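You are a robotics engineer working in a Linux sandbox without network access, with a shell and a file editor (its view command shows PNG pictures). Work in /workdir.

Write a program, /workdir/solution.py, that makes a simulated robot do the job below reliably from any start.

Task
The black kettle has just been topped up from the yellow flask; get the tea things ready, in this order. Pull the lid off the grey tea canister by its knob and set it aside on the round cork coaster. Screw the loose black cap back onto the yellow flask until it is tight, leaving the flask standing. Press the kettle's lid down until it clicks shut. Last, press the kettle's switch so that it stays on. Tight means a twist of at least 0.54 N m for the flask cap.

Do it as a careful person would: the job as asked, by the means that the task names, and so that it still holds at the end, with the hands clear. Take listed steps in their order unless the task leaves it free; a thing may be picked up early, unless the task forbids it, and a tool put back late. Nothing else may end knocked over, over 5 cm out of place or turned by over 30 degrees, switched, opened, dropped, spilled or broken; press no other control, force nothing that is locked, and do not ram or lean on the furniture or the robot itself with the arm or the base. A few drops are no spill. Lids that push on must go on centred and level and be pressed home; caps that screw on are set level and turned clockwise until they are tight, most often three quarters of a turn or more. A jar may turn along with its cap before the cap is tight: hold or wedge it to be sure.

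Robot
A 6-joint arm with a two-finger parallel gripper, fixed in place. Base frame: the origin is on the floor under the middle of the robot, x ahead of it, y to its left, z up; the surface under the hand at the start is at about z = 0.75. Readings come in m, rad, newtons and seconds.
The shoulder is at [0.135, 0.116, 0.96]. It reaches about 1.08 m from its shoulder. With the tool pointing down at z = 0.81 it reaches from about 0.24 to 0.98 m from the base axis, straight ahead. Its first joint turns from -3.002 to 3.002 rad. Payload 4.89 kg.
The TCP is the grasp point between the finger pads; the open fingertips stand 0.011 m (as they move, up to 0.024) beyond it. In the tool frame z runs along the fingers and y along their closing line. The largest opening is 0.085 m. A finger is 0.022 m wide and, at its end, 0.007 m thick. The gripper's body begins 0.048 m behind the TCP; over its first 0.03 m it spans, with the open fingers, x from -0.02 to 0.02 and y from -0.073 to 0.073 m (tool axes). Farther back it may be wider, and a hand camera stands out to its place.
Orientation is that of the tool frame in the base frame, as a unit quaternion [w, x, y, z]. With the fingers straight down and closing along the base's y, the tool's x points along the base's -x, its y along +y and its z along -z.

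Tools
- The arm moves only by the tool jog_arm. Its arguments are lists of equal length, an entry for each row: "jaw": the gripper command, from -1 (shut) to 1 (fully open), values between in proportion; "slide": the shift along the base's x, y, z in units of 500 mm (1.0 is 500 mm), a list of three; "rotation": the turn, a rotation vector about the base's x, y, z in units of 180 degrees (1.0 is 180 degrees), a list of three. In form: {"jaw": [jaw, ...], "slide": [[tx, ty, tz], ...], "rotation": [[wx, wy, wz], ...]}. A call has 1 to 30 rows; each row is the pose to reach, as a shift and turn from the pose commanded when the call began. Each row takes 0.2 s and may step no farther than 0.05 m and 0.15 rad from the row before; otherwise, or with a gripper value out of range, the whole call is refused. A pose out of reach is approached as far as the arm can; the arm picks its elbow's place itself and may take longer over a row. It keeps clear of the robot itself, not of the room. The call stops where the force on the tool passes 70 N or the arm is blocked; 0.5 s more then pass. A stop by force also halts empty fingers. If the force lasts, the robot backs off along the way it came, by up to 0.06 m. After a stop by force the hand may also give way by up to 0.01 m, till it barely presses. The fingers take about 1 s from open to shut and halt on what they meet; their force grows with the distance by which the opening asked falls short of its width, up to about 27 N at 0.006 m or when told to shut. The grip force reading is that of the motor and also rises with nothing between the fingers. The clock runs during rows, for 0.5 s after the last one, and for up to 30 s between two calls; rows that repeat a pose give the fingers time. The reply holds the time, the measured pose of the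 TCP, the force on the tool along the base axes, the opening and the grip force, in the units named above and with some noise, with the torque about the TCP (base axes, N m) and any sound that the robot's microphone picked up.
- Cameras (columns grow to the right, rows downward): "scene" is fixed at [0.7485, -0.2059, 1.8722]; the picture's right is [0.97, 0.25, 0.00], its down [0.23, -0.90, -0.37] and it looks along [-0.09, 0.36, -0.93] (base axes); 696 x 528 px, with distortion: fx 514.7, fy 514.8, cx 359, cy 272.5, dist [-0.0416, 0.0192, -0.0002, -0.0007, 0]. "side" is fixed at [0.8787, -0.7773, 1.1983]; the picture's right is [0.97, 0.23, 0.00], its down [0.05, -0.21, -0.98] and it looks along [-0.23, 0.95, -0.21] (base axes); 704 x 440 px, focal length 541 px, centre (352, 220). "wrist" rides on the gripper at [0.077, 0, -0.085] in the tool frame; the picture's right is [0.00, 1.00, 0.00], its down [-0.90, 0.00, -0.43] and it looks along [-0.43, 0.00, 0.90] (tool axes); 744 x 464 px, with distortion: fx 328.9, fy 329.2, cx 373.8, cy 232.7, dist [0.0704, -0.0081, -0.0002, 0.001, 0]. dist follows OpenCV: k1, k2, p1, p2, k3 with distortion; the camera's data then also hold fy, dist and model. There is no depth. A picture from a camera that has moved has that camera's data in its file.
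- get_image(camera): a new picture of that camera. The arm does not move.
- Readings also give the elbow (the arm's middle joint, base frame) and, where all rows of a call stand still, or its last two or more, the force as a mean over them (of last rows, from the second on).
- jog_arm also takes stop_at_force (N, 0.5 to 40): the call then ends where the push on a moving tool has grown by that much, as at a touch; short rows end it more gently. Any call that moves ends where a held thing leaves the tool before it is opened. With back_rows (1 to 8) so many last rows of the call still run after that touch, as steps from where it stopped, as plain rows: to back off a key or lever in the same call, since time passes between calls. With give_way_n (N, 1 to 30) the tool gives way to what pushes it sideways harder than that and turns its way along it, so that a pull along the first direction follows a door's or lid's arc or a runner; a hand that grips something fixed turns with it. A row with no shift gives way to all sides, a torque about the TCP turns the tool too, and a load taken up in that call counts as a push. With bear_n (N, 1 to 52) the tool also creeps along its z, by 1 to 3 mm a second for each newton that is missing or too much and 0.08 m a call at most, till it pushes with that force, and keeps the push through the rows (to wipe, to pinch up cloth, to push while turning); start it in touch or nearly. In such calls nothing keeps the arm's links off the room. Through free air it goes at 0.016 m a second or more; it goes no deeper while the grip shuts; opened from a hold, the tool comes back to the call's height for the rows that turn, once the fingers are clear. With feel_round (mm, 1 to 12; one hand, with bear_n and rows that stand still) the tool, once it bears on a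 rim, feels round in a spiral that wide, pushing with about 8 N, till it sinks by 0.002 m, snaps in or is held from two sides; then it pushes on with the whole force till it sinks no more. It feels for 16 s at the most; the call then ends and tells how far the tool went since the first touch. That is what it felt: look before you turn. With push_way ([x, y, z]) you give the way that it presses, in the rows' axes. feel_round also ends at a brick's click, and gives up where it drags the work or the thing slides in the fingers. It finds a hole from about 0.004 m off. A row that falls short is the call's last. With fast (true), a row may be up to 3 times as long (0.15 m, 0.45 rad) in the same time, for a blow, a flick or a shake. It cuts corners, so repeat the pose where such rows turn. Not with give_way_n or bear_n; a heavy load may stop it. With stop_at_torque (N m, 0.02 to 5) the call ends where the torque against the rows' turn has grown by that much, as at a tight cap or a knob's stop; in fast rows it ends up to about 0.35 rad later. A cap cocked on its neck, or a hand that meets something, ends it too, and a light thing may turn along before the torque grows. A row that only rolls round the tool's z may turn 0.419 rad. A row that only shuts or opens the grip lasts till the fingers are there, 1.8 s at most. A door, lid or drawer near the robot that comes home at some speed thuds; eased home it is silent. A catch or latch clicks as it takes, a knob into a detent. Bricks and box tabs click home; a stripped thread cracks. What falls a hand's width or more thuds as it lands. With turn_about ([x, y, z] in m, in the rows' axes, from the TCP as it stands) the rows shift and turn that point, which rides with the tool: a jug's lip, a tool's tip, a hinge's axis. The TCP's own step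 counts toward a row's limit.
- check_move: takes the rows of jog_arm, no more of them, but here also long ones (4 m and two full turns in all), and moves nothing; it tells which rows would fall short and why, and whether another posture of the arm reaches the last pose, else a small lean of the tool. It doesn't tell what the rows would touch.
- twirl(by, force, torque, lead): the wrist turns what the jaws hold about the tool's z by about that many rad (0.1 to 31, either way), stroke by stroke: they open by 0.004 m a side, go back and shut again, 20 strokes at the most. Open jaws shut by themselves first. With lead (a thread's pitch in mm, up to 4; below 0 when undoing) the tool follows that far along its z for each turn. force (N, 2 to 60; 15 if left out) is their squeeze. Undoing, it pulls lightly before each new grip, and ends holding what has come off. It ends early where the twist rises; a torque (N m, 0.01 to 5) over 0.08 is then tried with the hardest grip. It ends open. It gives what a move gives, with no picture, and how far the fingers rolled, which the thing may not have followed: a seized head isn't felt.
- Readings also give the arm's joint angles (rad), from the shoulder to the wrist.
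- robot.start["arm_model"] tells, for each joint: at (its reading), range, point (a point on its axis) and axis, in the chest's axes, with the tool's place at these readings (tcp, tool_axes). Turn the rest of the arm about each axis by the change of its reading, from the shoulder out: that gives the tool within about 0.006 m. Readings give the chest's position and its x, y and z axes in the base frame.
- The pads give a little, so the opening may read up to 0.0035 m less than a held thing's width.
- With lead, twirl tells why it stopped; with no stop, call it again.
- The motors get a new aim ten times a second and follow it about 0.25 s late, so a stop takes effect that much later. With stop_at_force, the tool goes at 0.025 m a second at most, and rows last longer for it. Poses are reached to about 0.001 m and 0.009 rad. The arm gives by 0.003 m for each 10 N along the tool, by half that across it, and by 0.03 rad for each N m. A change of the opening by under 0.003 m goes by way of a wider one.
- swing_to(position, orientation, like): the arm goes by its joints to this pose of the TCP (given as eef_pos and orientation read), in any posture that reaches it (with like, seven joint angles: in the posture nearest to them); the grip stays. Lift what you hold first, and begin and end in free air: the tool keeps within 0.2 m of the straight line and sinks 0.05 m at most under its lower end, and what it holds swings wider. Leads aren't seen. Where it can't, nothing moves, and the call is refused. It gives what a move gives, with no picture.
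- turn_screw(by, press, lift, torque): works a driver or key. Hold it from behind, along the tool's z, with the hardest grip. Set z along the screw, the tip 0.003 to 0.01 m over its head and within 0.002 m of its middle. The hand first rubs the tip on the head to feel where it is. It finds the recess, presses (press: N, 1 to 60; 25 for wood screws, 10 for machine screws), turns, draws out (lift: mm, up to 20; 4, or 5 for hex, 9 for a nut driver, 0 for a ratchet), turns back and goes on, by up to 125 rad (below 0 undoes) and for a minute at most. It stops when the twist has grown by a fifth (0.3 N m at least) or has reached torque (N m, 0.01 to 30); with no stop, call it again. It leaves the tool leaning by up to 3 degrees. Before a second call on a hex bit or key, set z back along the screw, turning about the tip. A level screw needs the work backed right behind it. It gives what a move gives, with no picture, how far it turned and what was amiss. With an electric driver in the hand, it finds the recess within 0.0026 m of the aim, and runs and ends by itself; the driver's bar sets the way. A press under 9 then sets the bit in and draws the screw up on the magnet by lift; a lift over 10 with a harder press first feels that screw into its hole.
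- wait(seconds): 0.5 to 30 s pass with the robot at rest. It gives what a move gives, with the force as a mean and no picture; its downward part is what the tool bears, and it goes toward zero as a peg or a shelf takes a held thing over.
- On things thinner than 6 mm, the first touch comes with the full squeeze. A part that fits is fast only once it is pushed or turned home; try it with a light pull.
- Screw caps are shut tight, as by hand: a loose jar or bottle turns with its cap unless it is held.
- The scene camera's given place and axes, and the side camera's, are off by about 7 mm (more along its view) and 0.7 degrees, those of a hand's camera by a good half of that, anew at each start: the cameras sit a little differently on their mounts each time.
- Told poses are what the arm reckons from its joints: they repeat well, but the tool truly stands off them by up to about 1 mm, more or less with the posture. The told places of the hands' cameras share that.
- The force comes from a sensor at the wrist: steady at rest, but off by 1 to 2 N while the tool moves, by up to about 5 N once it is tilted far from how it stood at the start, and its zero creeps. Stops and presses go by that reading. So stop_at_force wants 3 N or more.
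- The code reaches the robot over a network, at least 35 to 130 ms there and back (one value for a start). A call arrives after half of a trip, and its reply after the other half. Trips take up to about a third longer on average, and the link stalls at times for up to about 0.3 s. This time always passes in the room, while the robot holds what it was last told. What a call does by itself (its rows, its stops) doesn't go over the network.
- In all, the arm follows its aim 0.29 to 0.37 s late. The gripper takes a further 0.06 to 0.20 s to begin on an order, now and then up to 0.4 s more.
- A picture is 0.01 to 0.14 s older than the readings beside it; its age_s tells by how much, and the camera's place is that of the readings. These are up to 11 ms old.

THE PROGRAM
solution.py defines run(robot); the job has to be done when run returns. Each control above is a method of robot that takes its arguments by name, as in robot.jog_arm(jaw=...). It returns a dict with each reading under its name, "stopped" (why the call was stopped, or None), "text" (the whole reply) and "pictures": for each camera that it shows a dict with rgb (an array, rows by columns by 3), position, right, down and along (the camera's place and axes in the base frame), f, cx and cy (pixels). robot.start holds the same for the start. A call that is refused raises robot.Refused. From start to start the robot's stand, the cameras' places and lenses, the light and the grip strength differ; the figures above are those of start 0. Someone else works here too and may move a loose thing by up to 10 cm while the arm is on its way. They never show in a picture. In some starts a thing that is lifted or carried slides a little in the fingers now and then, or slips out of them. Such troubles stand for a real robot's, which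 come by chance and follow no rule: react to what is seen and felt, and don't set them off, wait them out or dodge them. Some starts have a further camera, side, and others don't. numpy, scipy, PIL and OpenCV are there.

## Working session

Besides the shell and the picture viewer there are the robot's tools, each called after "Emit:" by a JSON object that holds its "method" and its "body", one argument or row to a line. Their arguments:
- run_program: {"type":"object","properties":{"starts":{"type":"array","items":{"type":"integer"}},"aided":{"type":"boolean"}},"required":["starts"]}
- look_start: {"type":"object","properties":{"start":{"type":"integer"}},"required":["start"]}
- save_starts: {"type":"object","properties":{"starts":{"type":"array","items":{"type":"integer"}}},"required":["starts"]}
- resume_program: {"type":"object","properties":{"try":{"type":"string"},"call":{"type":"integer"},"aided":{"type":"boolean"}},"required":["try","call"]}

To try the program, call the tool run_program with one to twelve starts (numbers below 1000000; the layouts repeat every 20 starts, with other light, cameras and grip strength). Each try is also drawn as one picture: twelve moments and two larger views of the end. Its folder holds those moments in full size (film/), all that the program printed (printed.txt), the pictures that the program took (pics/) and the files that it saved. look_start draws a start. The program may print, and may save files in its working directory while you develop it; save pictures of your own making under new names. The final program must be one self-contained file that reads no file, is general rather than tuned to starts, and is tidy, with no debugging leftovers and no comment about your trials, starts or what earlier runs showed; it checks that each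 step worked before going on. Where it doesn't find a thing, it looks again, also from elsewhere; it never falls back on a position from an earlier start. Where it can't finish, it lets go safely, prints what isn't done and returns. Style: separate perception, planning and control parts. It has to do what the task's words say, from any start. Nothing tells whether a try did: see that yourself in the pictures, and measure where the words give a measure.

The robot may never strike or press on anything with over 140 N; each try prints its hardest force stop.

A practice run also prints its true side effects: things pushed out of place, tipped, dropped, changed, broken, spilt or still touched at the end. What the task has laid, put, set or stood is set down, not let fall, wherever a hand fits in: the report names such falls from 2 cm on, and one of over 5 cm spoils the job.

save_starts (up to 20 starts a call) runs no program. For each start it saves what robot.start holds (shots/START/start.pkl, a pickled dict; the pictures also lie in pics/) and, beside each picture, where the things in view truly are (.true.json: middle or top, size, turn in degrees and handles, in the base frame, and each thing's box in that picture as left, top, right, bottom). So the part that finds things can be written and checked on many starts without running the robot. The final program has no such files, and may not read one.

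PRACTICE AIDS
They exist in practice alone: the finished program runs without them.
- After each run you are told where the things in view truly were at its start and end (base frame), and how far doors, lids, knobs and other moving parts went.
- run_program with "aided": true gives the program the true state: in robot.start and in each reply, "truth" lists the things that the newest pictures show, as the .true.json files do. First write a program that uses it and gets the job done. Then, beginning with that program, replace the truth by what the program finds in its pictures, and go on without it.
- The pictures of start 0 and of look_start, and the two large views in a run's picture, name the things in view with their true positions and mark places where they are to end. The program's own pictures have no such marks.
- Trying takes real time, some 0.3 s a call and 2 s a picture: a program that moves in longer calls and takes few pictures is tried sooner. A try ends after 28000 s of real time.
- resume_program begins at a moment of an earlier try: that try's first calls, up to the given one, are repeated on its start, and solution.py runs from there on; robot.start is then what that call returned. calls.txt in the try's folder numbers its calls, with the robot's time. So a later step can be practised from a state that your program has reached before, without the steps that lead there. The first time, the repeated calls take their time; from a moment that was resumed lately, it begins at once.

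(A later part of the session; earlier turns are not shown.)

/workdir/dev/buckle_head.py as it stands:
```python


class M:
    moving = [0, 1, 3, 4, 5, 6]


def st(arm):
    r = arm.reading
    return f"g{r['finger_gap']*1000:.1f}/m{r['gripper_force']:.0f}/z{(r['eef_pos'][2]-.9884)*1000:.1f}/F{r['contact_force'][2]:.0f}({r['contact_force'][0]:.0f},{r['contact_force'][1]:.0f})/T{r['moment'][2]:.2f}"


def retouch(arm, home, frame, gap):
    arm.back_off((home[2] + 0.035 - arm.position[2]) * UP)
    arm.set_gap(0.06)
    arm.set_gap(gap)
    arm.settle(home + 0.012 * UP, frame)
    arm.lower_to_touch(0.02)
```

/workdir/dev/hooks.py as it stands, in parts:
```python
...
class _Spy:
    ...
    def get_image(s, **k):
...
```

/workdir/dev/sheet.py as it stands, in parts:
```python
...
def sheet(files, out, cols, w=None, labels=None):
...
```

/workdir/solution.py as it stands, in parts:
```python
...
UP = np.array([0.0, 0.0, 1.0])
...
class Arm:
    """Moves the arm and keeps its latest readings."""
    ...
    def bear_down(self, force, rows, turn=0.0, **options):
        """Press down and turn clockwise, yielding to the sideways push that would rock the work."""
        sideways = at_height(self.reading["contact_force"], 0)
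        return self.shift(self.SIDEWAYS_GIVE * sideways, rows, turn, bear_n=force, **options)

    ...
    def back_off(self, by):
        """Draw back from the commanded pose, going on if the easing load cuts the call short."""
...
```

Emit:
{"method": "resume_program", "body": {
  "try": "033_start1008",
  "call": 68,
  "aided": true
}}

```text
start 1008: the program crashed; ended at 157 s after 5 calls; force stops 0; side effects: none; picture: runs/038_start1008/film.png
truly, at the start (base frame, m): canister middle [0.95, -0.08, 0.817], turned -90.0 degrees; yellow flask middle [0.65, -0.08, 0.856], turned -90.0 degrees; kettle lid middle [0.635, 0.331, 1.022], turned to 82.0 degrees (shut 0.0, open 82.0); kettle switch middle [0.637, 0.233, 0.788], turned to 0.0 degrees (shut 0.0, open 14.0)
truly, at the end (base frame, m): canister middle [0.95, -0.08, 0.817], turned -90.0 degrees; yellow flask middle [0.649, -0.08, 0.856], turned -88.0 degrees; kettle lid middle [0.635, 0.331, 1.022], turned to 82.0 degrees (shut 0.0, open 82.0); kettle switch middle [0.637, 0.233, 0.788], turned to 0.0 degrees (shut 0.0, open 14.0); flask cap middle [0.649, -0.08, 0.954], turned 22.0 degrees; mug middle [0.53, 0.09, 0.797], turned -70.0 degrees; teaspoon middle [0.65, 0.17, 0.757], turned 2.0 degrees; left desk drawer middle [0.737, -0.07, 0.638], slid to 0.0 (shut 0.0, open 0.29); cleaning cloth middle [0.948, 0.138, 0.755], its own corners [[0.854, 0.028, 0.753], [1.063, 0.038, 0.757], [0.97, 0.171, 0.759], [0.834, 0.233, 0.755]], 88% lying open; kettle middle [0.613, 0.33, 0.864], turned 0.0 degrees
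truly, parts that move: kettle lid turns from 0 (shut) to 82 (open) degrees: 82 at the start, 82 to 82 on the way, 82 at the end; kettle switch turns from 0 (shut) to 14 (open) degrees: 0 at the start, 0 to 0 on the way, 0 at the end; left desk drawer slides from 0 (shut) to 290 (open) mm: 0 at the start, 0 to 0 on the way, 0 at the end; middle desk drawer slides from 0 (shut) to 290 (open) mm: 0 at the start, 0 to 0 on the way, 0 at the end
time: 147.1 eef_pos: [0.649, -0.0808, 0.9889] orientation: [0.0, 0.064, 0.998, -0.001] contact_force: [-0.4, -0.1, 0.3] moment: [0.03, -0.05, 0.01] finger_gap: 0.0313 gripper_force: 0.3 joint angles: [-0.363, 0.269, 0.0, 1.665, 1.934, 1.573, -0.236] elbow: [0.
as is g31.3/m0/z0.5/F0(-0,-0)/T0.01 g60.0/m27/z-9.3/F45(-3,2)/T-0.02
Traceback (most recent call last):
  File "solution.py", line 928, in run
    retouch(arm, home, frame, gap)
    ~~~~~~~^^^^^^^^^^^^^^^^^^^^^^^
  File "solution.py", line 916, in retouch
    arm.settle(home + 0.012 * UP, frame)
    ~~~~~~~~~~^^^^^^^^^^^^^^^^^^^^^^^^^^
  File "solution.py", line 887, in settle
    self.reach([(position, frame)], step=0.02)
    ~~~~~~~~~~^^^^^^^^^^^^^^^^^^^^^^^^^^^^^^^^
  File "solution.py", line 881, in reach
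    raise Setback(f"the arm {self.stopped.split(';')[0] if self.stopped else 'fell short'}")
<run_path>.Setback: the arm fell short
```

Emit:
{"method": "resume_program", "body": {
  "try": "033_start1003",
  "call": 73,
  "aided": true
}}

```text
start 1003: the program crashed; ended at 153 s after 6 calls; force stops 0; side effects: none; picture: runs/039_start1003/film.png
truly, at the start (base frame, m): canister middle [0.9, -0.08, 0.817], turned -90.0 degrees; yellow flask middle [0.6, -0.08, 0.856], turned -90.0 degrees; kettle lid middle [0.585, 0.33, 1.022], turned to 82.0 degrees (shut 0.0, open 82.0); kettle switch middle [0.588, 0.233, 0.788], turned to 0.0 degrees (shut 0.0, open 14.0)
truly, at the end (base frame, m): canister middle [0.9, -0.08, 0.817], turned -90.0 degrees; yellow flask middle [0.6, -0.08, 0.856], turned -87.0 degrees; kettle lid middle [0.585, 0.33, 1.022], turned to 82.0 degrees (shut 0.0, open 82.0); kettle switch middle [0.588, 0.233, 0.788], turned to 0.0 degrees (shut 0.0, open 14.0); flask cap middle [0.6, -0.08, 0.954], turned 21.0 degrees; mug middle [0.48, 0.09, 0.797], turned -70.0 degrees; teaspoon middle [0.6, 0.17, 0.757], turned 2.0 degrees; cleaning cloth middle [0.898, 0.137, 0.755], its own corners [[0.804, 0.028, 0.753], [1.013, 0.038, 0.757], [0.92, 0.171, 0.759], [0.784, 0.233, 0.755]], 88% lying open; kettle middle [0.564, 0.33, 0.864], turned 0.0 degrees
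truly, parts that move: kettle lid turns from 0 (shut) to 82 (open) degrees: 82 at the start, 82 to 82 on the way, 82 at the end; kettle switch turns from 0 (shut) to 14 (open) degrees: 0 at the start, 0 to 0 on the way, 0 at the end
time: 142.8 eef_pos: [0.5992, -0.0791, 0.9888] orientation: [-0.001, 0.067, 0.998, -0.002] contact_force: [0.0, 0.1, 1.0] moment: [-0.01, -0.02, 0.03] finger_gap: 0.0312 gripper_force: 0.0 joint angles: [-0.393, 0.155, 0.0, 1.805, 1.96, 1.574, -0.258] elbow: [
as is g31.2/m0/z0.4/F1(0,0)/T0.03 g37.2/m16/z-5.2/F39(-3,-7)/T0.03 g40.4/m27/z-10.0/F42(-1,-3)/T0.05
Traceback (most recent call last):
  File "solution.py", line 928, in run
    retouch(arm, home, frame, gap)
    ~~~~~~~^^^^^^^^^^^^^^^^^^^^^^^
  File "solution.py", line 916, in retouch
    arm.settle(home + 0.012 * UP, frame)
    ~~~~~~~~~~^^^^^^^^^^^^^^^^^^^^^^^^^^
  File "solution.py", line 887, in settle
    self.reach([(position, frame)], step=0.02)
    ~~~~~~~~~~^^^^^^^^^^^^^^^^^^^^^^^^^^^^^^^^
  File "solution.py", line 881, in reach
    raise Setback(f"the arm {self.stopped.split(';')[0] if self.stopped else 'fell short'}")
<run_path>.Setback: the arm fell short
```

```bash
cd /workdir && sed -i 's/arm.back_off((home\[2\] + 0.012 - arm.position\[2\]) \* UP)/arm.back_off((home[2] + 0.035 - arm.position[2]) * UP)/' dev/buckle_head.py && cat src/p[1-4]*.py dev/buckle_head.py > solution.py && cat >> solution.py <<'EOF'


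def run(robot):
    arm = Arm(robot, M)
    arm.opening = 0.031
    home, frame = arm.position, arm.frame
    RAMP = [(15, 3), (25, 3), (35, 3), (44, 3), (52, 3), (52, 3)]
    variants = [("ramp", .031, RAMP)] * 3 + [("as is", .031, [(52, 10), (52, 3)])] * 4
    for i, (name, gap, plan) in enumerate(variants):
        if i:
            retouch(arm, home, frame, gap)
        out = [st(arm)]
        for force, rows in plan:
            arm.bear_down(force, rows)
            out.append(st(arm))
            if arm.gap > 0.042:
                break
        print(name, " ".join(out))
    arm.back_off(0.05 * UP)
EOF
```

```text
(no output)
```

Emit:
{"method": "resume_program", "body": {
  "try": "033_start1008",
  "call": 68
}}

```text
start 1008: the program ran to its end; ended at 255 s after 64 calls; force stops 0; side effects: none; picture: runs/040_start1008/film.png
truly, at the start (base frame, m): canister middle [0.95, -0.08, 0.817], turned -90.0 degrees; yellow flask middle [0.65, -0.08, 0.856], turned -90.0 degrees; kettle lid middle [0.635, 0.331, 1.022], turned to 82.0 degrees (shut 0.0, open 82.0); kettle switch middle [0.637, 0.233, 0.788], turned to 0.0 degrees (shut 0.0, open 14.0)
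truly, at the end (base frame, m): canister middle [0.95, -0.08, 0.817], turned -90.0 degrees; yellow flask middle [0.65, -0.08, 0.856], turned -88.0 degrees; kettle lid middle [0.635, 0.331, 1.022], turned to 82.0 degrees (shut 0.0, open 82.0); kettle switch middle [0.637, 0.233, 0.788], turned to 0.0 degrees (shut 0.0, open 14.0); flask cap middle [0.65, -0.08, 0.954], turned 22.0 degrees; mug middle [0.53, 0.09, 0.797], turned -70.0 degrees; teaspoon middle [0.65, 0.17, 0.757], turned 2.0 degrees; left desk drawer middle [0.737, -0.07, 0.638], slid to 0.0 (shut 0.0, open 0.29)
truly, parts that move: kettle lid turns from 0 (shut) to 82 (open) degrees: 82 at the start, 82 to 82 on the way, 82 at the end; kettle switch turns from 0 (shut) to 14 (open) degrees: 0 at the start, 0 to 0 on the way, 0 at the end; left desk drawer slides from 0 (shut) to 290 (open) mm: 0 at the start, 0 to 0 on the way, 0 at the end
ramp g31.3/m0/z0.5/F0(-0,-0)/T0.01 g31.6/m2/z0.1/F15(0,0)/T0.01 g32.0/m4/z0.1/F26(-4,1)/T0.00 g29.6/m10/z-0.1/F36(-2,1)/T-0.01 g33.7/m11/z-0.9/F45(-1,1)/T-0.02 g33.2/m14/z-0.9/F53(-2,2)/T-0.02 g33.2/m13/z-0.9/F53(-2,2)/T-0.02
ramp g31.6/m0/z0.5/F0(0,0)/T-0.01 g30.8/m3/z0.0/F15(-2,2)/T-0.02 g31.3/m4/z-0.2/F26(-0,3)/T-0.01 g33.7/m8/z-0.7/F34(-2,4)/T-0.04 g32.8/m10/z-0.7/F44(-3,3)/T-0.02 g33.2/m12/z-0.8/F51(-2,2)/T-0.02 g33.7/m12/z-0.8/F52(-2,2)/T-0.02
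ramp g30.8/m0/z0.9/F0(-0,0)/T-0.01 g31.3/m2/z0.4/F17(-3,1)/T-0.01 g31.6/m4/z0.2/F26(-1,1)/T0.00 g32.5/m6/z0.0/F34(-2,1)/T0.00 g32.5/m8/z-0.1/F45(-4,2)/T-0.02 g32.8/m10/z-0.2/F51(-2,2)/T-0.02 g32.8/m10/z-0.2/F51(-1,2)/T-0.02
as is g30.8/m0/z0.8/F0(-0,-0)/T-0.02 g32.8/m11/z-0.2/F54(-6,3)/T0.00 g32.8/m10/z-0.2/F49(-4,1)/T-0.02
as is g31.3/m0/z0.6/F-0(-0,0)/T0.00 g32.8/m10/z-0.3/F51(-5,2)/T-0.01 g32.8/m10/z-0.3/F51(-5,2)/T-0.01
as is g31.3/m0/z0.7/F0(-0,-0)/T-0.01 g32.5/m10/z-0.2/F53(-5,2)/T-0.01 g32.5/m10/z-0.2/F53(-3,1)/T-0.01
as is g31.3/m0/z0.5/F0(0,-0)/T0.00 g33.2/m10/z-0.5/F51(-6,2)/T-0.01 g33.2/m10/z-0.5/F51(-3,1)/T-0.02
```

Emit:
{"method": "resume_program", "body": {
  "try": "033_start1003",
  "call": 73
}}

```text
start 1003: the program ran to its end; ended at 246 s after 68 calls; force stops 0; side effects: none; picture: runs/041_start1003/film.png
truly, at the start (base frame, m): canister middle [0.9, -0.08, 0.817], turned -90.0 degrees; yellow flask middle [0.6, -0.08, 0.856], turned -90.0 degrees; kettle lid middle [0.585, 0.33, 1.022], turned to 82.0 degrees (shut 0.0, open 82.0); kettle switch middle [0.588, 0.233, 0.788], turned to 0.0 degrees (shut 0.0, open 14.0)
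truly, at the end (base frame, m): canister middle [0.9, -0.08, 0.817], turned -90.0 degrees; yellow flask middle [0.601, -0.08, 0.856], turned -87.0 degrees; kettle lid middle [0.585, 0.33, 1.022], turned to 82.0 degrees (shut 0.0, open 82.0); kettle switch middle [0.588, 0.233, 0.788], turned to 0.0 degrees (shut 0.0, open 14.0); flask cap middle [0.601, -0.08, 0.954], turned 21.0 degrees; mug middle [0.48, 0.09, 0.797], turned -70.0 degrees; teaspoon middle [0.6, 0.17, 0.757], turned 2.0 degrees
truly, parts that move: kettle lid turns from 0 (shut) to 82 (open) degrees: 82 at the start, 82 to 82 on the way, 82 at the end; kettle switch turns from 0 (shut) to 14 (open) degrees: 0 at the start, 0 to 0 on the way, 0 at the end
ramp g31.2/m0/z0.4/F1(0,0)/T0.03 g31.6/m1/z0.0/F16(-2,1)/T0.03 g31.6/m4/z-0.1/F25(-0,2)/T0.01 g32.4/m6/z-0.3/F34(-0,2)/T0.01 g32.8/m8/z-0.4/F42(-2,2)/T0.01 g32.8/m10/z-0.5/F52(-3,2)/T0.02 g32.8/m10/z-0.5/F51(-1,2)/T0.02
ramp g31.2/m0/z0.7/F0(0,0)/T0.01 g31.6/m1/z0.3/F16(-2,1)/T0.02 g32.8/m4/z-0.8/F23(-2,4)/T0.04 g32.4/m7/z-0.9/F34(-2,3)/T0.01 g33.2/m10/z-1.2/F44(-1,3)/T0.01 g34.0/m13/z-1.4/F51(-3,2)/T0.01 g34.0/m14/z-1.4/F53(-1,2)/T0.00
ramp g31.2/m1/z0.5/F1(0,0)/T0.03 g31.6/m1/z0.2/F14(-2,1)/T0.04 g36.8/m10/z-0.9/F24(-4,1)/T-0.01 g31.6/m5/z-0.2/F33(-2,2)/T0.00 g32.0/m8/z-0.4/F43(-3,2)/T0.01 g32.8/m9/z-0.5/F51(-1,2)/T0.02 g32.8/m9/z-0.5/F53(-0,2)/T0.01
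as is g31.2/m0/z0.6/F1(0,0)/T0.02 g32.4/m12/z-0.7/F52(-5,6)/T0.24 g33.2/m12/z-1.0/F52(-2,5)/T0.00
as is g30.8/m0/z0.5/F1(0,-0)/T0.03 g32.4/m10/z-0.5/F52(-7,4)/T0.02 g32.8/m11/z-0.5/F52(-4,2)/T0.02
as is g31.2/m0/z0.6/F0(0,-0)/T0.03 g32.4/m10/z-0.4/F52(-8,2)/T0.03 g32.4/m10/z-0.5/F52(-5,2)/T0.06
as is g31.2/m0/z0.6/F0(0,0)/T0.04 g32.8/m12/z-0.9/F53(-5,5)/T0.01 g32.8/m12/z-0.9/F52(-1,4)/T0.03
```

```bash
cd /workdir && cat > solution.py <<'EOF'
def run(robot):
    print(robot.start["text"][:200].replace("\n", " "))
    r = robot.get_image(camera="wrist")
    print([(t["name"], t["centre"], t.get("yaw"), t.get("tilt")) for t in r.get("truth", []) if "flask" in t["name"]])
    robot.get_image(camera="side")
EOF
```

```text
(no output)
```

Emit:
{"method": "resume_program", "body": {
  "try": "033_start1003",
  "call": 74,
  "aided": true
}}

```text
start 1003: the program ran to its end; ended at 146 s after 2 calls; force stops 0; side effects: flask/cap is still touched; picture: runs/042_start1003/film.png
truly, at the start (base frame, m): canister middle [0.9, -0.08, 0.817], turned -90.0 degrees; yellow flask middle [0.6, -0.08, 0.856], turned -90.0 degrees; kettle lid middle [0.585, 0.33, 1.022], turned to 82.0 degrees (shut 0.0, open 82.0); kettle switch middle [0.588, 0.233, 0.788], turned to 0.0 degrees (shut 0.0, open 14.0)
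truly, at the end (base frame, m): canister middle [0.9, -0.08, 0.817], turned -90.0 degrees; yellow flask middle [0.601, -0.079, 0.856], turned -87.0 degrees; kettle lid middle [0.585, 0.33, 1.022], turned to 82.0 degrees (shut 0.0, open 82.0); kettle switch middle [0.588, 0.233, 0.788], turned to 0.0 degrees (shut 0.0, open 14.0); flask cap middle [0.601, -0.078, 0.955], turned 21.0 degrees; mug middle [0.48, 0.09, 0.797], turned -70.0 degrees; teaspoon middle [0.6, 0.17, 0.757], turned 2.0 degrees; cleaning cloth middle [0.898, 0.137, 0.755], its own corners [[0.804, 0.028, 0.753], [1.013, 0.038, 0.757], [0.92, 0.171, 0.759], [0.784, 0.233, 0.755]], 88% lying open; kettle middle [0.564, 0.33, 0.864], turned 0.0 degrees
truly, parts that move: kettle lid turns from 0 (shut) to 82 (open) degrees: 82 at the start, 82 to 82 on the way, 82 at the end; kettle switch turns from 0 (shut) to 14 (open) degrees: 0 at the start, 0 to 0 on the way, 0 at the end
time: 146.0 eef_pos: [0.6001, -0.0825, 0.9833] orientation: [0.005, 0.066, 0.998, -0.011] contact_force: [-2.9, -6.7, 39.0] mean force: [-3.79, -0.09, 38.43] moment: [-0.31, 0.27, 0.03] finger_gap: 0.
[('yellow flask', [0.601, -0.079, 0.856], -87.0, 0), ('flask cap', [0.601, -0.078, 0.955], 21.0, 0)]
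```

Emit:
{"method": "resume_program", "body": {
  "try": "033_start1008",
  "call": 69,
  "aided": true
}}

```text
start 1008: the program ran to its end; ended at 151 s after 2 calls; force stops 0; side effects: flask/cap is still touched; picture: runs/043_start1008/film.png
truly, at the start (base frame, m): canister middle [0.95, -0.08, 0.817], turned -90.0 degrees; yellow flask middle [0.65, -0.08, 0.856], turned -90.0 degrees; kettle lid middle [0.635, 0.331, 1.022], turned to 82.0 degrees (shut 0.0, open 82.0); kettle switch middle [0.637, 0.233, 0.788], turned to 0.0 degrees (shut 0.0, open 14.0)
truly, at the end (base frame, m): canister middle [0.95, -0.08, 0.817], turned -90.0 degrees; yellow flask middle [0.65, -0.08, 0.856], turned -88.0 degrees; kettle lid middle [0.635, 0.331, 1.022], turned to 82.0 degrees (shut 0.0, open 82.0); kettle switch middle [0.637, 0.233, 0.788], turned to 0.0 degrees (shut 0.0, open 14.0); flask cap middle [0.65, -0.08, 0.954], turned 22.0 degrees; mug middle [0.53, 0.09, 0.797], turned -70.0 degrees; teaspoon middle [0.65, 0.17, 0.757], turned 2.0 degrees; left desk drawer middle [0.737, -0.07, 0.638], slid to 0.0 (shut 0.0, open 0.29); cleaning cloth middle [0.948, 0.138, 0.755], its own corners [[0.854, 0.028, 0.753], [1.063, 0.038, 0.757], [0.97, 0.171, 0.759], [0.834, 0.233, 0.755]], 88% lying open; kettle middle [0.613, 0.33, 0.864], turned 0.0 degrees
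truly, parts that move: kettle lid turns from 0 (shut) to 82 (open) degrees: 82 at the start, 82 to 82 on the way, 82 at the end; kettle switch turns from 0 (shut) to 14 (open) degrees: 0 at the start, 0 to 0 on the way, 0 at the end; left desk drawer slides from 0 (shut) to 290 (open) mm: 0 at the start, 0 to 0 on the way, 0 at the end
time: 150.5 eef_pos: [0.6493, -0.0806, 0.9788] orientation: [0.008, 0.064, 0.998, -0.003] contact_force: [-3.4, 1.5, 44.8] mean force: [-3.6, 1.84, 44.54] moment: [0.15, 0.23, -0.02] finger_gap: 0.06 
[('yellow flask', [0.65, -0.08, 0.856], -88.0, 0), ('flask cap', [0.65, -0.08, 0.954], 22.0, 0)]
```

```bash
cd /workdir && python3 - <<'EOF'
import glob,cv2,numpy as np,sys
sys.path.insert(0,'dev'); from sheet import sheet
ims=[];n=[]
for run in sorted(glob.glob('runs/04[23]_*')):
    for cam in ('wrist','side'):
        f=sorted(glob.glob(run+f'/pics/*_{cam}.png'))[-1]; im=cv2.imread(f); print(f,im.shape)
        ims.append((255*(im/255.)**.55).astype(np.uint8)[:440,:704]); n.append(f[5:])
sheet(ims,'dev/a.png',2,760,n)
EOF
```

```text
runs/042_start1003/pics/097_wrist.png (464, 744, 3)
runs/042_start1003/pics/098_side.png (440, 704, 3)
runs/043_start1008/pics/092_wrist.png (464, 744, 3)
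runs/043_start1008/pics/093_side.png (440, 704, 3)
```

View /workdir/dev/a.png

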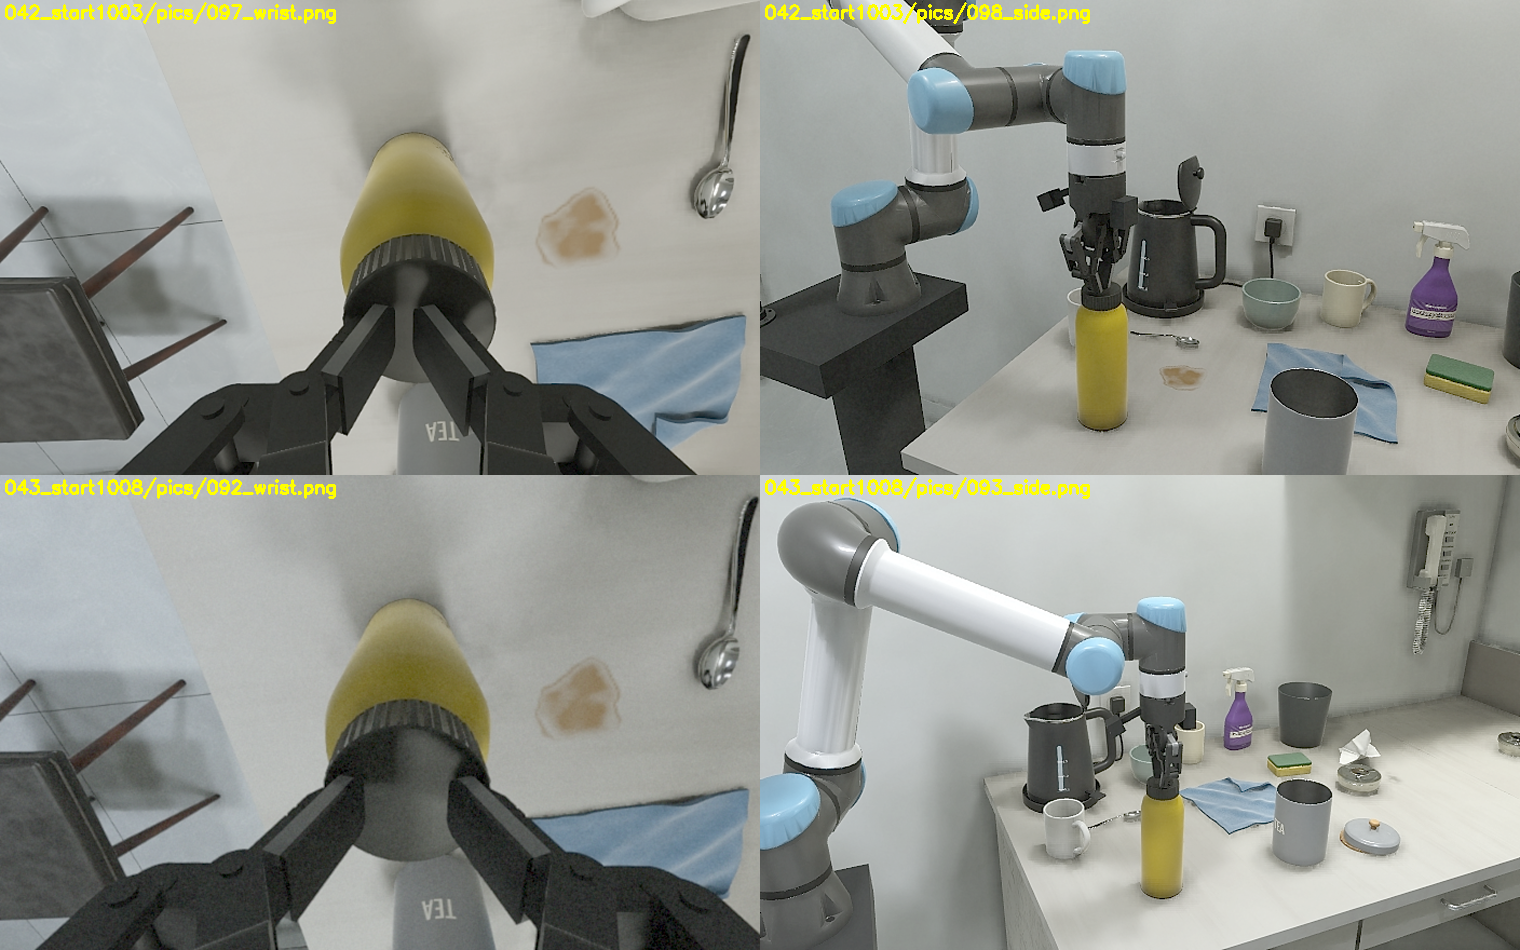

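```bash
cd /workdir && ls && ls dev && cat dev/build.sh && md5sum solution.py dev/solution_v1.py && wc -l src/*.py
```

```text
dev
pics
runs
shots
solution.py
src
start0
a.png
all_test.py
b.png
body.py
brief.py
buckle_head.py
build.sh
build_inject.py
e1.py
e2.py
e3.py
e4.py
e5.py
e6.py
e7.py
e8.py
ends.py
find_test.py
geo.py
hooks.py
inhand.py
inject.py
kfit.py
kin.py
kov.py
kw.py
kw2.py
kw3.py
kw4.py
kyaw.py
lib0.py
load.py
mod.py
plan_test.py
rel.py
scene_0.png
scene_12.png
scene_18.png
scene_6.png
scene_res.pkl
scene_test.py
scene_test2.py
sheet.py
show.py
side_0.png
side_12.png
side_18.png
side_6.png
solution_v1.py
src_backup_a
t.py
t2.py
t3.py
t4.py
t5.py
tones.py
view.py
wrist_0.png
wrist_12.png
wrist_18.png
wrist_6.png
wrist_test.py
cd /workdir
if [ "$1" = final ]; then cat src/p[1-5]*.py > solution.py; else cat src/p[1-5]*.py dev/hooks.py > solution.py; fi
python3 -c "import ast;ast.parse(open('solution.py').read())"
07be32fee6143d2ab47f49f2277f6903  solution.py
4a8ed7f68dd3ef4c50fb38d063b73dbe  dev/solution_v1.py
   96 src/p1_common.py
  290 src/p2_perception.py
  382 src/p3_planning.py
  132 src/p4_control.py
  459 src/p5_task.py
 1359 total
```

```bash
cd /workdir && cat src/p5_task.py
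```

```text
# ======================================================================================
# The job
# ======================================================================================

LID_ON_CANISTER = TABLE_Z + CANISTER_HEIGHT - LID_SKIRT
LID_SET_DOWN = TABLE_Z + COASTER_HEIGHT / 2
TIGHT_TWIST = 0.54              # N m
SCREWING_PUSH = 20              # N
TIGHTENING_PUSH = 52            # N
TRIES = 5


def is_set_down(lid):
    return lid.foot[2] < TABLE_Z + CANISTER_HEIGHT / 2


class Workspace:
    """Keeps track of where things are, and takes the hand among them."""

    FROM_ABOVE = [(25, 165), (25, -165), (35, 165), (45, 165), (25, 120), (0, -165), (0, -90), (0, 90), (0, 0)]
    OVER_FLASK = [(25, 120), (25, -120), (0, 0)]

    def __init__(self, robot):
        self.robot = robot
        self.model = ArmModel(robot.start)
        self.arm = Arm(robot, self.model)
        self.places = {}
        self.planner = Planner(self.model, self.places)
        self.mount = None
        self.doubts = defaultdict(list)     # for each thing, the spots where a close look has not shown it

    def travel(self, position, frame, load=None):
        """Go to a pose by a clear way, feeling for the unexpected on the last way down."""
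        poses = self.planner.transit(self.arm.joints, position, frame, self.arm.gap, load)
        high = max((i for i, (spot, _) in enumerate(poses) if spot[2] > SAFE_Z - 0.005), default=0) + 1
        self.arm.reach(poses[:high])
        if poses[high:]:
            self.arm.reach(poses[high:], step=0.012, stop_at_force=10)

    def picture(self, camera):
        data = self.robot.get_image(camera=camera)["pictures"][camera]
        mount = self.mount if camera == "wrist" and self.mount is not None else np.zeros(6)
        return Picture(data, self.model.spheres(self.arm.joints, self.arm.gap), mount)

    def levels(self, name):
        """The heights at which a thing's foot may be."""
        if name != "lid":
            return [TABLE_Z]
        return [LID_ON_CANISTER, LID_SET_DOWN] if "lid" in self.places else [LID_ON_CANISTER]

    def overviews(self):
        """Pictures of the whole table, from one place after another."""
        yield self.picture("scene")
        for heading in (-0.7, 0.3):
            self.travel(0.45 * level_direction(heading) + (TABLE_Z + 0.5) * UP, hand_frame(heading))
            yield self.picture("scene")
        for heading, (distance, lean, roll) in product((0.3, -0.2), ((0.55, 0, 0), (0.8, 0.4, 2.7))):
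            self.travel(distance * level_direction(heading) + (TABLE_Z + 0.47) * UP, hand_frame(heading, lean, roll))
            yield self.picture("wrist")

    def find(self, names, overviews):
        """Find roughly where things are, anywhere within the arm's reach."""
        missing = set(names)
        zone = [spot for spot in product(np.arange(0.40, 1.2, 0.15), np.arange(-0.45, 0.5, 0.15))
                if np.hypot(*spot) < 1.17]
        for picture in overviews:
            for name in sorted(missing):
                spots = [at_height(spot, z) for spot, z in product(zone, self.levels(name))]
                matches = search(picture, LOOKS[name], spots, 0.08)
                if matches:
                    _, self.places[name] = max(matches, key=lambda found: found[0] * self.trust(name, found[1]))
                    missing.remove(name)
            if not missing:
                return
        raise Setback("could not find the " + " or the ".join(sorted(missing)))

    def trust(self, name, place):
        return 0.75 ** sum(level_distance(place.foot, spot) < 0.06 for spot in self.doubts[name])

    def sight(self, name, picture):
        """Measure a thing near its last known place in a hand camera's picture. True if it shows."""
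        look, levels = LOOKS[name], self.levels(name)
        if name == "coaster":
            picture = picture.behind(lid_spheres(self.places["lid"].foot))
        place = locate(picture, look, [at_height(self.places[name].foot, z) for z in levels],
                       free_height=name == "lid" or (name == "flask" and self.mount is None))
        if place is None:
            return False
        if name == "lid":
            for z in levels:
                if abs(place.foot[2] - z) < 0.011:
                    place, _ = fit_outline(picture, look, Place(at_height(place.foot, z)))
            if not is_set_down(place):
                self.places["canister"] = Place(at_height(place.foot, TABLE_Z))
        self.places[name] = place
        self.doubts[name].clear()
        return True

    def measure(self, name, pose_for, load=None):
        """Look at a thing from the safe pose that suits its place, and follow it if it has moved.

        Gives the picture in which it stood where expected.
        """
        overviews, sidestep = self.overviews(), np.zeros(3)
        for _ in range(8):
            if self.doubts[name]:
                self.find([name], overviews)
                sidestep = 0.03 * level_direction(2.4 * len(self.doubts[name]))
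            expected = self.places[name]
            self.doubts[name].append(expected.foot)
            self.travel(*pose_for(Place(expected.foot + sidestep, expected.yaw)), load)
            picture = self.picture("wrist")
            if self.sight(name, picture) and self.places[name].is_near(expected):
                return picture
        raise Setback(f"could not get a steady look at the {name}")

    def inspect(self, name, stances=FROM_ABOVE, distance=0.2, aside=0.0):
        return self.measure(name, lambda place: self.planner.view(
            place.foot + LOOKS[name].level * UP, stances, distance, aside, self.arm.gap))

    def confirm(self, name, position, frame):
        """Take a last close look at a thing that is about to be gripped."""
        expected = self.places[name]
        self.travel(position, frame)
        picture = self.picture("wrist")
        if not self.sight(name, picture) or np.linalg.norm(self.places[name].foot - expected.foot) > 0.012:
            raise Setback(f"the {name} is no longer where it was")
        return picture

    def calibrate(self):
        """Find how the hand camera sits on its mount by looking at the flask's mouth from all round."""
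        views = [(-135, 0.26, 0.2), (-45, 0.15, 0.2), (45, 0.26, -0.2), (135, 0.15, -0.2)]
        sightings = {}
        for roll, distance, aside in views + views[-2::-1] + views[1:]:
            picture = self.inspect("flask", [(0, roll), (20, roll)], distance, aside)
            sightings[roll] = picture, self.places["flask"].foot + FLASK_HEIGHT * UP
            if len(sightings) == len(views):
                mount, mouth, error = fit_mount(sightings.values(), TABLE_Z + FLASK_HEIGHT)
                if error < 0.0015:
                    self.mount, self.places["flask"] = mount, Place(at_height(mouth, TABLE_Z))
                    return
        raise Setback("the hand camera's views do not agree")


@dataclass
class Grasp:
    """A thing in the hand: its width, its bulk in the tool frame, and the pose it was taken in."""
    width: float
    load: np.ndarray
    position: np.ndarray
    frame: np.ndarray


class TeaThings:
    """The steps of the job. Each can be tried again from wherever a setback has left things."""

    def __init__(self, robot):
        self.space = Workspace(robot)
        self.arm, self.planner, self.places = self.space.arm, self.space.planner, self.space.places
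        self.grasp = None
        self.cap_grasp = None

    def steps(self):
        return [("finding the things", self.get_bearings),
                ("setting the canister's lid on the coaster", self.move_lid),
                ("screwing the cap onto the flask", self.screw_on_cap),
                ("tightening the cap", self.tighten_cap),
                ("shutting the kettle's lid", self.shut_kettle),
                ("switching the kettle on", self.switch_on)]

    def get_bearings(self):
        self.space.find(["flask", "cap", "lid", "coaster", "open kettle"], self.space.overviews())
        self.places["canister"] = Place(at_height(self.places["lid"].foot, TABLE_Z))
        self.look_at_kettle("open kettle")
        self.space.calibrate()

    # Taking hold and letting go

    def close_on(self, name, width, position, frame):
        """Come straight down on a thing and grip it."""
        arm = self.arm
        arm.settle(at_height(position, arm.position[2]), frame)
        arm.reach([(position, frame)], step=0.005, stop_at_force=5)
        arm.settle(position, frame)
        arm.grip()
        if not arm.holds(width):
            raise Setback(f"the fingers missed the {name}")

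    def take(self, name, grasp):
        """Grip a thing and ease it up."""
        self.close_on(name, grasp.width, grasp.position, grasp.frame)
        self.grasp = grasp
        self.arm.shift(0.012 * UP, 6)
        self.check_hold(name)

    def check_hold(self, name):
        if not self.arm.holds(self.grasp.width):
            raise Setback(f"the {name} slipped out of the fingers")

    def let_go(self):
        self.grasp = None
        self.arm.set_gap(min(self.arm.gap + 0.023, MAX_GAP))

    def withdraw(self):
        """Put back what the hand holds, and leave it empty at a safe height."""
        arm, grasp = self.arm, self.grasp
        if grasp is not None and arm.holds(grasp.width):
            self.space.travel(grasp.position + 0.03 * UP, grasp.frame, grasp.load)
            arm.lower_to_touch(0.04)
        self.let_go()
        if arm.position[2] < SAFE_Z:
            arm.back_off(min(SAFE_Z - arm.position[2], 0.1) * UP)

    # The canister's lid

    def move_lid(self):
        if not self.lid_is_on_coaster():
            self.carry_lid()
            if not self.lid_is_on_coaster():
                raise Setback("the lid lies beside the coaster")

    def lid_is_on_coaster(self):
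        picture = self.space.inspect("lid")
        lid = self.places["lid"]
        if is_set_down(lid) and level_distance(lid.foot, self.places["coaster"].foot) < LID_RADIUS:
            self.space.sight("coaster", picture)
        else:
            self.space.inspect("coaster")
        return is_set_down(lid) and level_distance(lid.foot, self.places["coaster"].foot) < 0.032

    def carry_lid(self):
        arm, space, planner = self.arm, self.space, self.planner
        coaster = self.places["coaster"]
        move = planner.lid_move(self.places["lid"], coaster)
        arm.set_gap(KNOB_GAP)
        picture = space.confirm("lid", *knob_pose(self.places["lid"].foot + HOVER * UP, move.take))
        if space.sight("coaster", picture) and level_distance(self.places["coaster"].foot, coaster.foot) > 0.008:
            raise Setback("the coaster is no longer where it was")
        grip, *carry, _ = planner.lid_way(self.places["lid"], move)
        load = lid_spheres(-KNOB_LEVEL * UP)
        load[:, :3] = KNOB_IN_TOOL + load[:, :3] @ move.take
        self.take("lid", Grasp(2 * KNOB_RADIUS, load, *grip))
        arm.reach(carry, step=0.015)
        self.check_hold("lid")
        just_over = knob_pose(move.rest + 0.015 * UP, move.put)
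        arm.reach([just_over], step=0.006, stop_at_force=5)
        arm.settle(*just_over)
        if not arm.lower_to_touch(0.03):
            raise Setback("the lid met nothing to rest on")
        self.let_go()
        self.places["lid"] = Place(at_height(move.rest, LID_SET_DOWN))
        arm.reach(carry[:0:-1], step=0.02)

    # The flask's cap

    def screw_on_cap(self):
        arm = self.arm
        if "capped flask" in self.places:
            return
        arm.set_gap(MAX_GAP)
        if self.cap_grasp is not None and self.cap_lies_on_neck():
            self.grip_cap_on_neck()
            axis = np.zeros(3)
        else:
            self.fetch_cap()
            axis = self.seat_cap()
        arm.bear_down(SCREWING_PUSH, 4)
        seated_z = arm.position[2]
        turned = self.turn_till_snug(axis)
        if seated_z - arm.position[2] < 0.001 and turned < np.pi:
            arm.bear_down(5, 30, turn=-min(turned + 0.2, np.pi))
            arm.back_off(0.04 * UP)
            raise Setback("the cap binds on the neck")
        self.let_go()
        del self.places["cap"]
        self.places["capped flask"] = self.places.pop("flask")
        arm.back_off(0.04 * UP)

    def cap_lies_on_neck(self):
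        """Whether a cap that slipped out of the fingers has come down on the flask."""
        space, foot = self.space, self.places["flask"].foot
        space.travel(*self.planner.view(foot + FLASK_HEIGHT * UP, Workspace.OVER_FLASK, 0.2, 0.0, self.arm.gap))
        place = locate(space.picture("wrist"), LOOKS["capped flask"], [foot])
        if place is not None:
            self.places["flask"] = place
        return place is not None

    def grip_cap_on_neck(self):
        position = self.places["flask"].foot + (CAP_SEAT + CAP_BELOW_TCP) * UP
        frame = self.planner.wound_back(position)
        self.space.travel(at_height(position, SAFE_Z), frame)
        self.close_on("cap", 2 * CAP_RADIUS, position, frame)
        self.grasp = self.cap_grasp

    def fetch_cap(self):
        space = self.space
        space.sight("flask", space.inspect("cap"))
        frame = self.planner.cap_frame(self.places["cap"])
        space.confirm("cap", self.places["cap"].foot + (CAP_BELOW_TCP + HOVER) * UP, frame)
        load = disc_spheres([0, 0, CAP_BELOW_TCP - CAP_HEIGHT / 2], CAP_RADIUS, CAP_HEIGHT)
        self.cap_grasp = Grasp(2 * CAP_RADIUS, load, self.places["cap"].foot + CAP_BELOW_TCP * UP, frame)
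        self.take("cap", self.cap_grasp)

    def cap_in_hand(self):
        """The held cap's foot as seen from the TCP, with the hand upright."""
        self.check_hold("cap")
        expected = -CAP_BELOW_TCP * UP
        place, share = fit_outline(self.space.picture("wrist"), LOOKS["cap"], Place(self.arm.position + expected), True)
        offset = place.foot - self.arm.position
        if share < 0.6 or level_distance(offset, expected) > 0.005 or abs(offset[2] - expected[2]) > 0.006:
            raise Setback("the cap has slid in the fingers")
        return offset

    def seat_cap(self):
        """Lay the held cap over the flask's neck. Gives the way from the TCP to the cap's axis."""
        arm = self.arm

        def beside_mouth(flask):
            over = at_height(flask.foot, SAFE_Z + 0.012)
            frame = self.planner.wound_back(over)
            return over - 0.05 * frame[:, 0], frame

        for _ in range(3):
            self.space.measure("flask", beside_mouth, self.grasp.load)
            seat = self.places["flask"].foot + CAP_SEAT * UP
            _, frame = beside_mouth(self.places["flask"])
            arm.reach([(at_height(seat, SAFE_Z), frame)], step=0.02)
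            offset = self.cap_in_hand()
            arm.settle(at_height(seat - offset, SAFE_Z - 0.008), frame)
            seated_z = (seat - offset)[2]
            if arm.lower_to_touch(arm.position[2] - seated_z + 0.008) and abs(arm.position[2] - seated_z) < 0.005:
                return at_height(offset, 0)
            arm.back_off((SAFE_Z - arm.position[2]) * UP)
            self.check_hold("cap")
        raise Setback("the cap does not go over the neck")

    def turn_till_snug(self, axis):
        """Screw the gripped cap down, bearing on it to keep the flask still. Gives the turn made."""
        arm, idle, turned = self.arm, self.arm.twist, 0.0
        while not arm.stopped and arm.twist < idle + 0.15 and turned < 4 * np.pi:
            if arm.roll_left < 0.75:
                self.regrip_cap(axis)
                axis = np.zeros(3)
            roll_left, frame = arm.roll_left, arm.frame
            arm.bear_down(SCREWING_PUSH, 6, turn=0.6, stop_at_torque=0.11, turn_about=axis.tolist())
            turned += roll_left - arm.roll_left
            axis = arm.frame @ frame.T @ axis
        return turned

    def regrip_cap(self, axis):
        """Wind the wrist back round the cap that sits on the neck."""
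        arm = self.arm
        arm.set_gap(2 * CAP_RADIUS + 0.02)
        arm.shift(axis, 10, turn=-np.pi)
        arm.grip()
        self.check_hold("cap")
        arm.bear_down(SCREWING_PUSH, 4)

    def tighten_cap(self):
        """Twist the cap by its top, bearing down hard so that the table holds the flask.

        Gripped by its sides the cap would slide in the fingers under such a push.
        """
        arm = self.arm
        arm.set_gap(CAP_TOP_GAP)
        self.space.inspect("capped flask", Workspace.OVER_FLASK)
        top = self.places["capped flask"].foot + (CAP_HOME + CAP_HEIGHT + fingertip_reach(CAP_TOP_GAP)) * UP
        frame = hand_frame(bearing(top))
        self.space.travel(at_height(top, SAFE_Z), frame)
        arm.settle(top + 0.012 * UP, frame)
        unloaded = arm.twist
        if not arm.lower_to_touch(0.02):
            raise Setback("the fingertips did not meet the cap")
        unloaded = (unloaded + arm.twist) / 2
        for rows in (10, 3, 3):
            arm.bear_down(TIGHTENING_PUSH, rows)
        twists = [0.0]
        while twists[-1] < TIGHT_TWIST + 0.1 and sum(twist > 0.25 for twist in twists) < 7 and len(twists) < 30:
            arm.bear_down(TIGHTENING_PUSH, 2, turn=0.07)
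            twists.append(arm.twist - unloaded)
        screwed_down = abs(arm.position[2] - top[2]) < 0.004
        arm.back_off(0.05 * UP)
        if max(twists) < TIGHT_TWIST + 0.04:
            raise Setback(f"the cap took a twist of only {max(twists):.2f} N m")
        if not screwed_down:
            raise Setback("the cap is not down on the neck")
        print(f"The cap is tight: it took a twist of {max(twists):.2f} N m.")

    # The kettle

    def look_at_kettle(self, name):
        return self.space.measure(name, self.planner.kettle_view)

    def shut_kettle(self):
        arm = self.arm
        name = "open kettle" if "open kettle" in self.places else "shut kettle"
        arm.set_gap(KETTLE_LID_GAP)
        self.look_at_kettle(name)
        frame, arc = self.planner.kettle_lid_sweep(self.places[name])
        self.space.travel(arc[0] + 0.07 * UP, frame)
        arm.follow([(position, frame) for position in arc], step=0.005, stop_at_force=12)
        touched = arm.lower_to_touch(0.035, force=12 if arm.heard("click") else 25)
        height = arm.position[2] - fingertip_reach(KETTLE_LID_GAP) - TABLE_Z
        is_down = touched and abs(height - KETTLE_LID_TOP) < 0.006
        arm.back_off(0.08 * UP)
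        if is_down or arm.heard("click"):
            self.places["shut kettle"] = self.places.pop(name)
        if not is_down:
            raise Setback("the kettle's lid did not come down under the fingertips")
        if not arm.heard("click"):
            raise Setback("the kettle's lid did not click")

    def kettle_is_on(self):
        picture = self.look_at_kettle("shut kettle")
        return lamp_is_lit(picture, self.places["shut kettle"])

    def switch_on(self):
        arm = self.arm
        arm.set_gap(0.0)
        if self.kettle_is_on():
            return
        frame, (high, low) = self.planner.switch_press(self.places["shut kettle"])
        self.space.travel(high, frame)
        if arm.follow([(low, frame)], step=0.012, stop_at_force=8):
            arm.settle(low, frame)
            arm.lower_to_touch(0.032, force=8)
            arm.back_off(low - arm.position)
        arm.reach([(high, frame)], step=0.02)
        if not self.kettle_is_on():
            raise Setback("the lamp in the kettle's switch is not lit")


def persist(robot, job, step):
    """Try a step till it works. Gives what stood in its way if it never does, else None."""
    job.arm.sounds.clear()
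    trouble = None
    for _ in range(TRIES):
        try:
            step()
            return None
        except (Setback, robot.Refused) as setback:
            trouble = setback
            print(f"Setback: {trouble}.")
        try:
            job.withdraw()
        except (Setback, robot.Refused):
            continue
    return trouble


def run(robot):
    job = TeaThings(robot)
    steps = job.steps()
    for index, (_, step) in enumerate(steps):
        trouble = persist(robot, job, step)
        if trouble is not None:
            print(f"Stopped: {trouble}. Not done: " + "; ".join(title for title, _ in steps[index:]) + ".")
            return
    print("The tea things are ready.")
```

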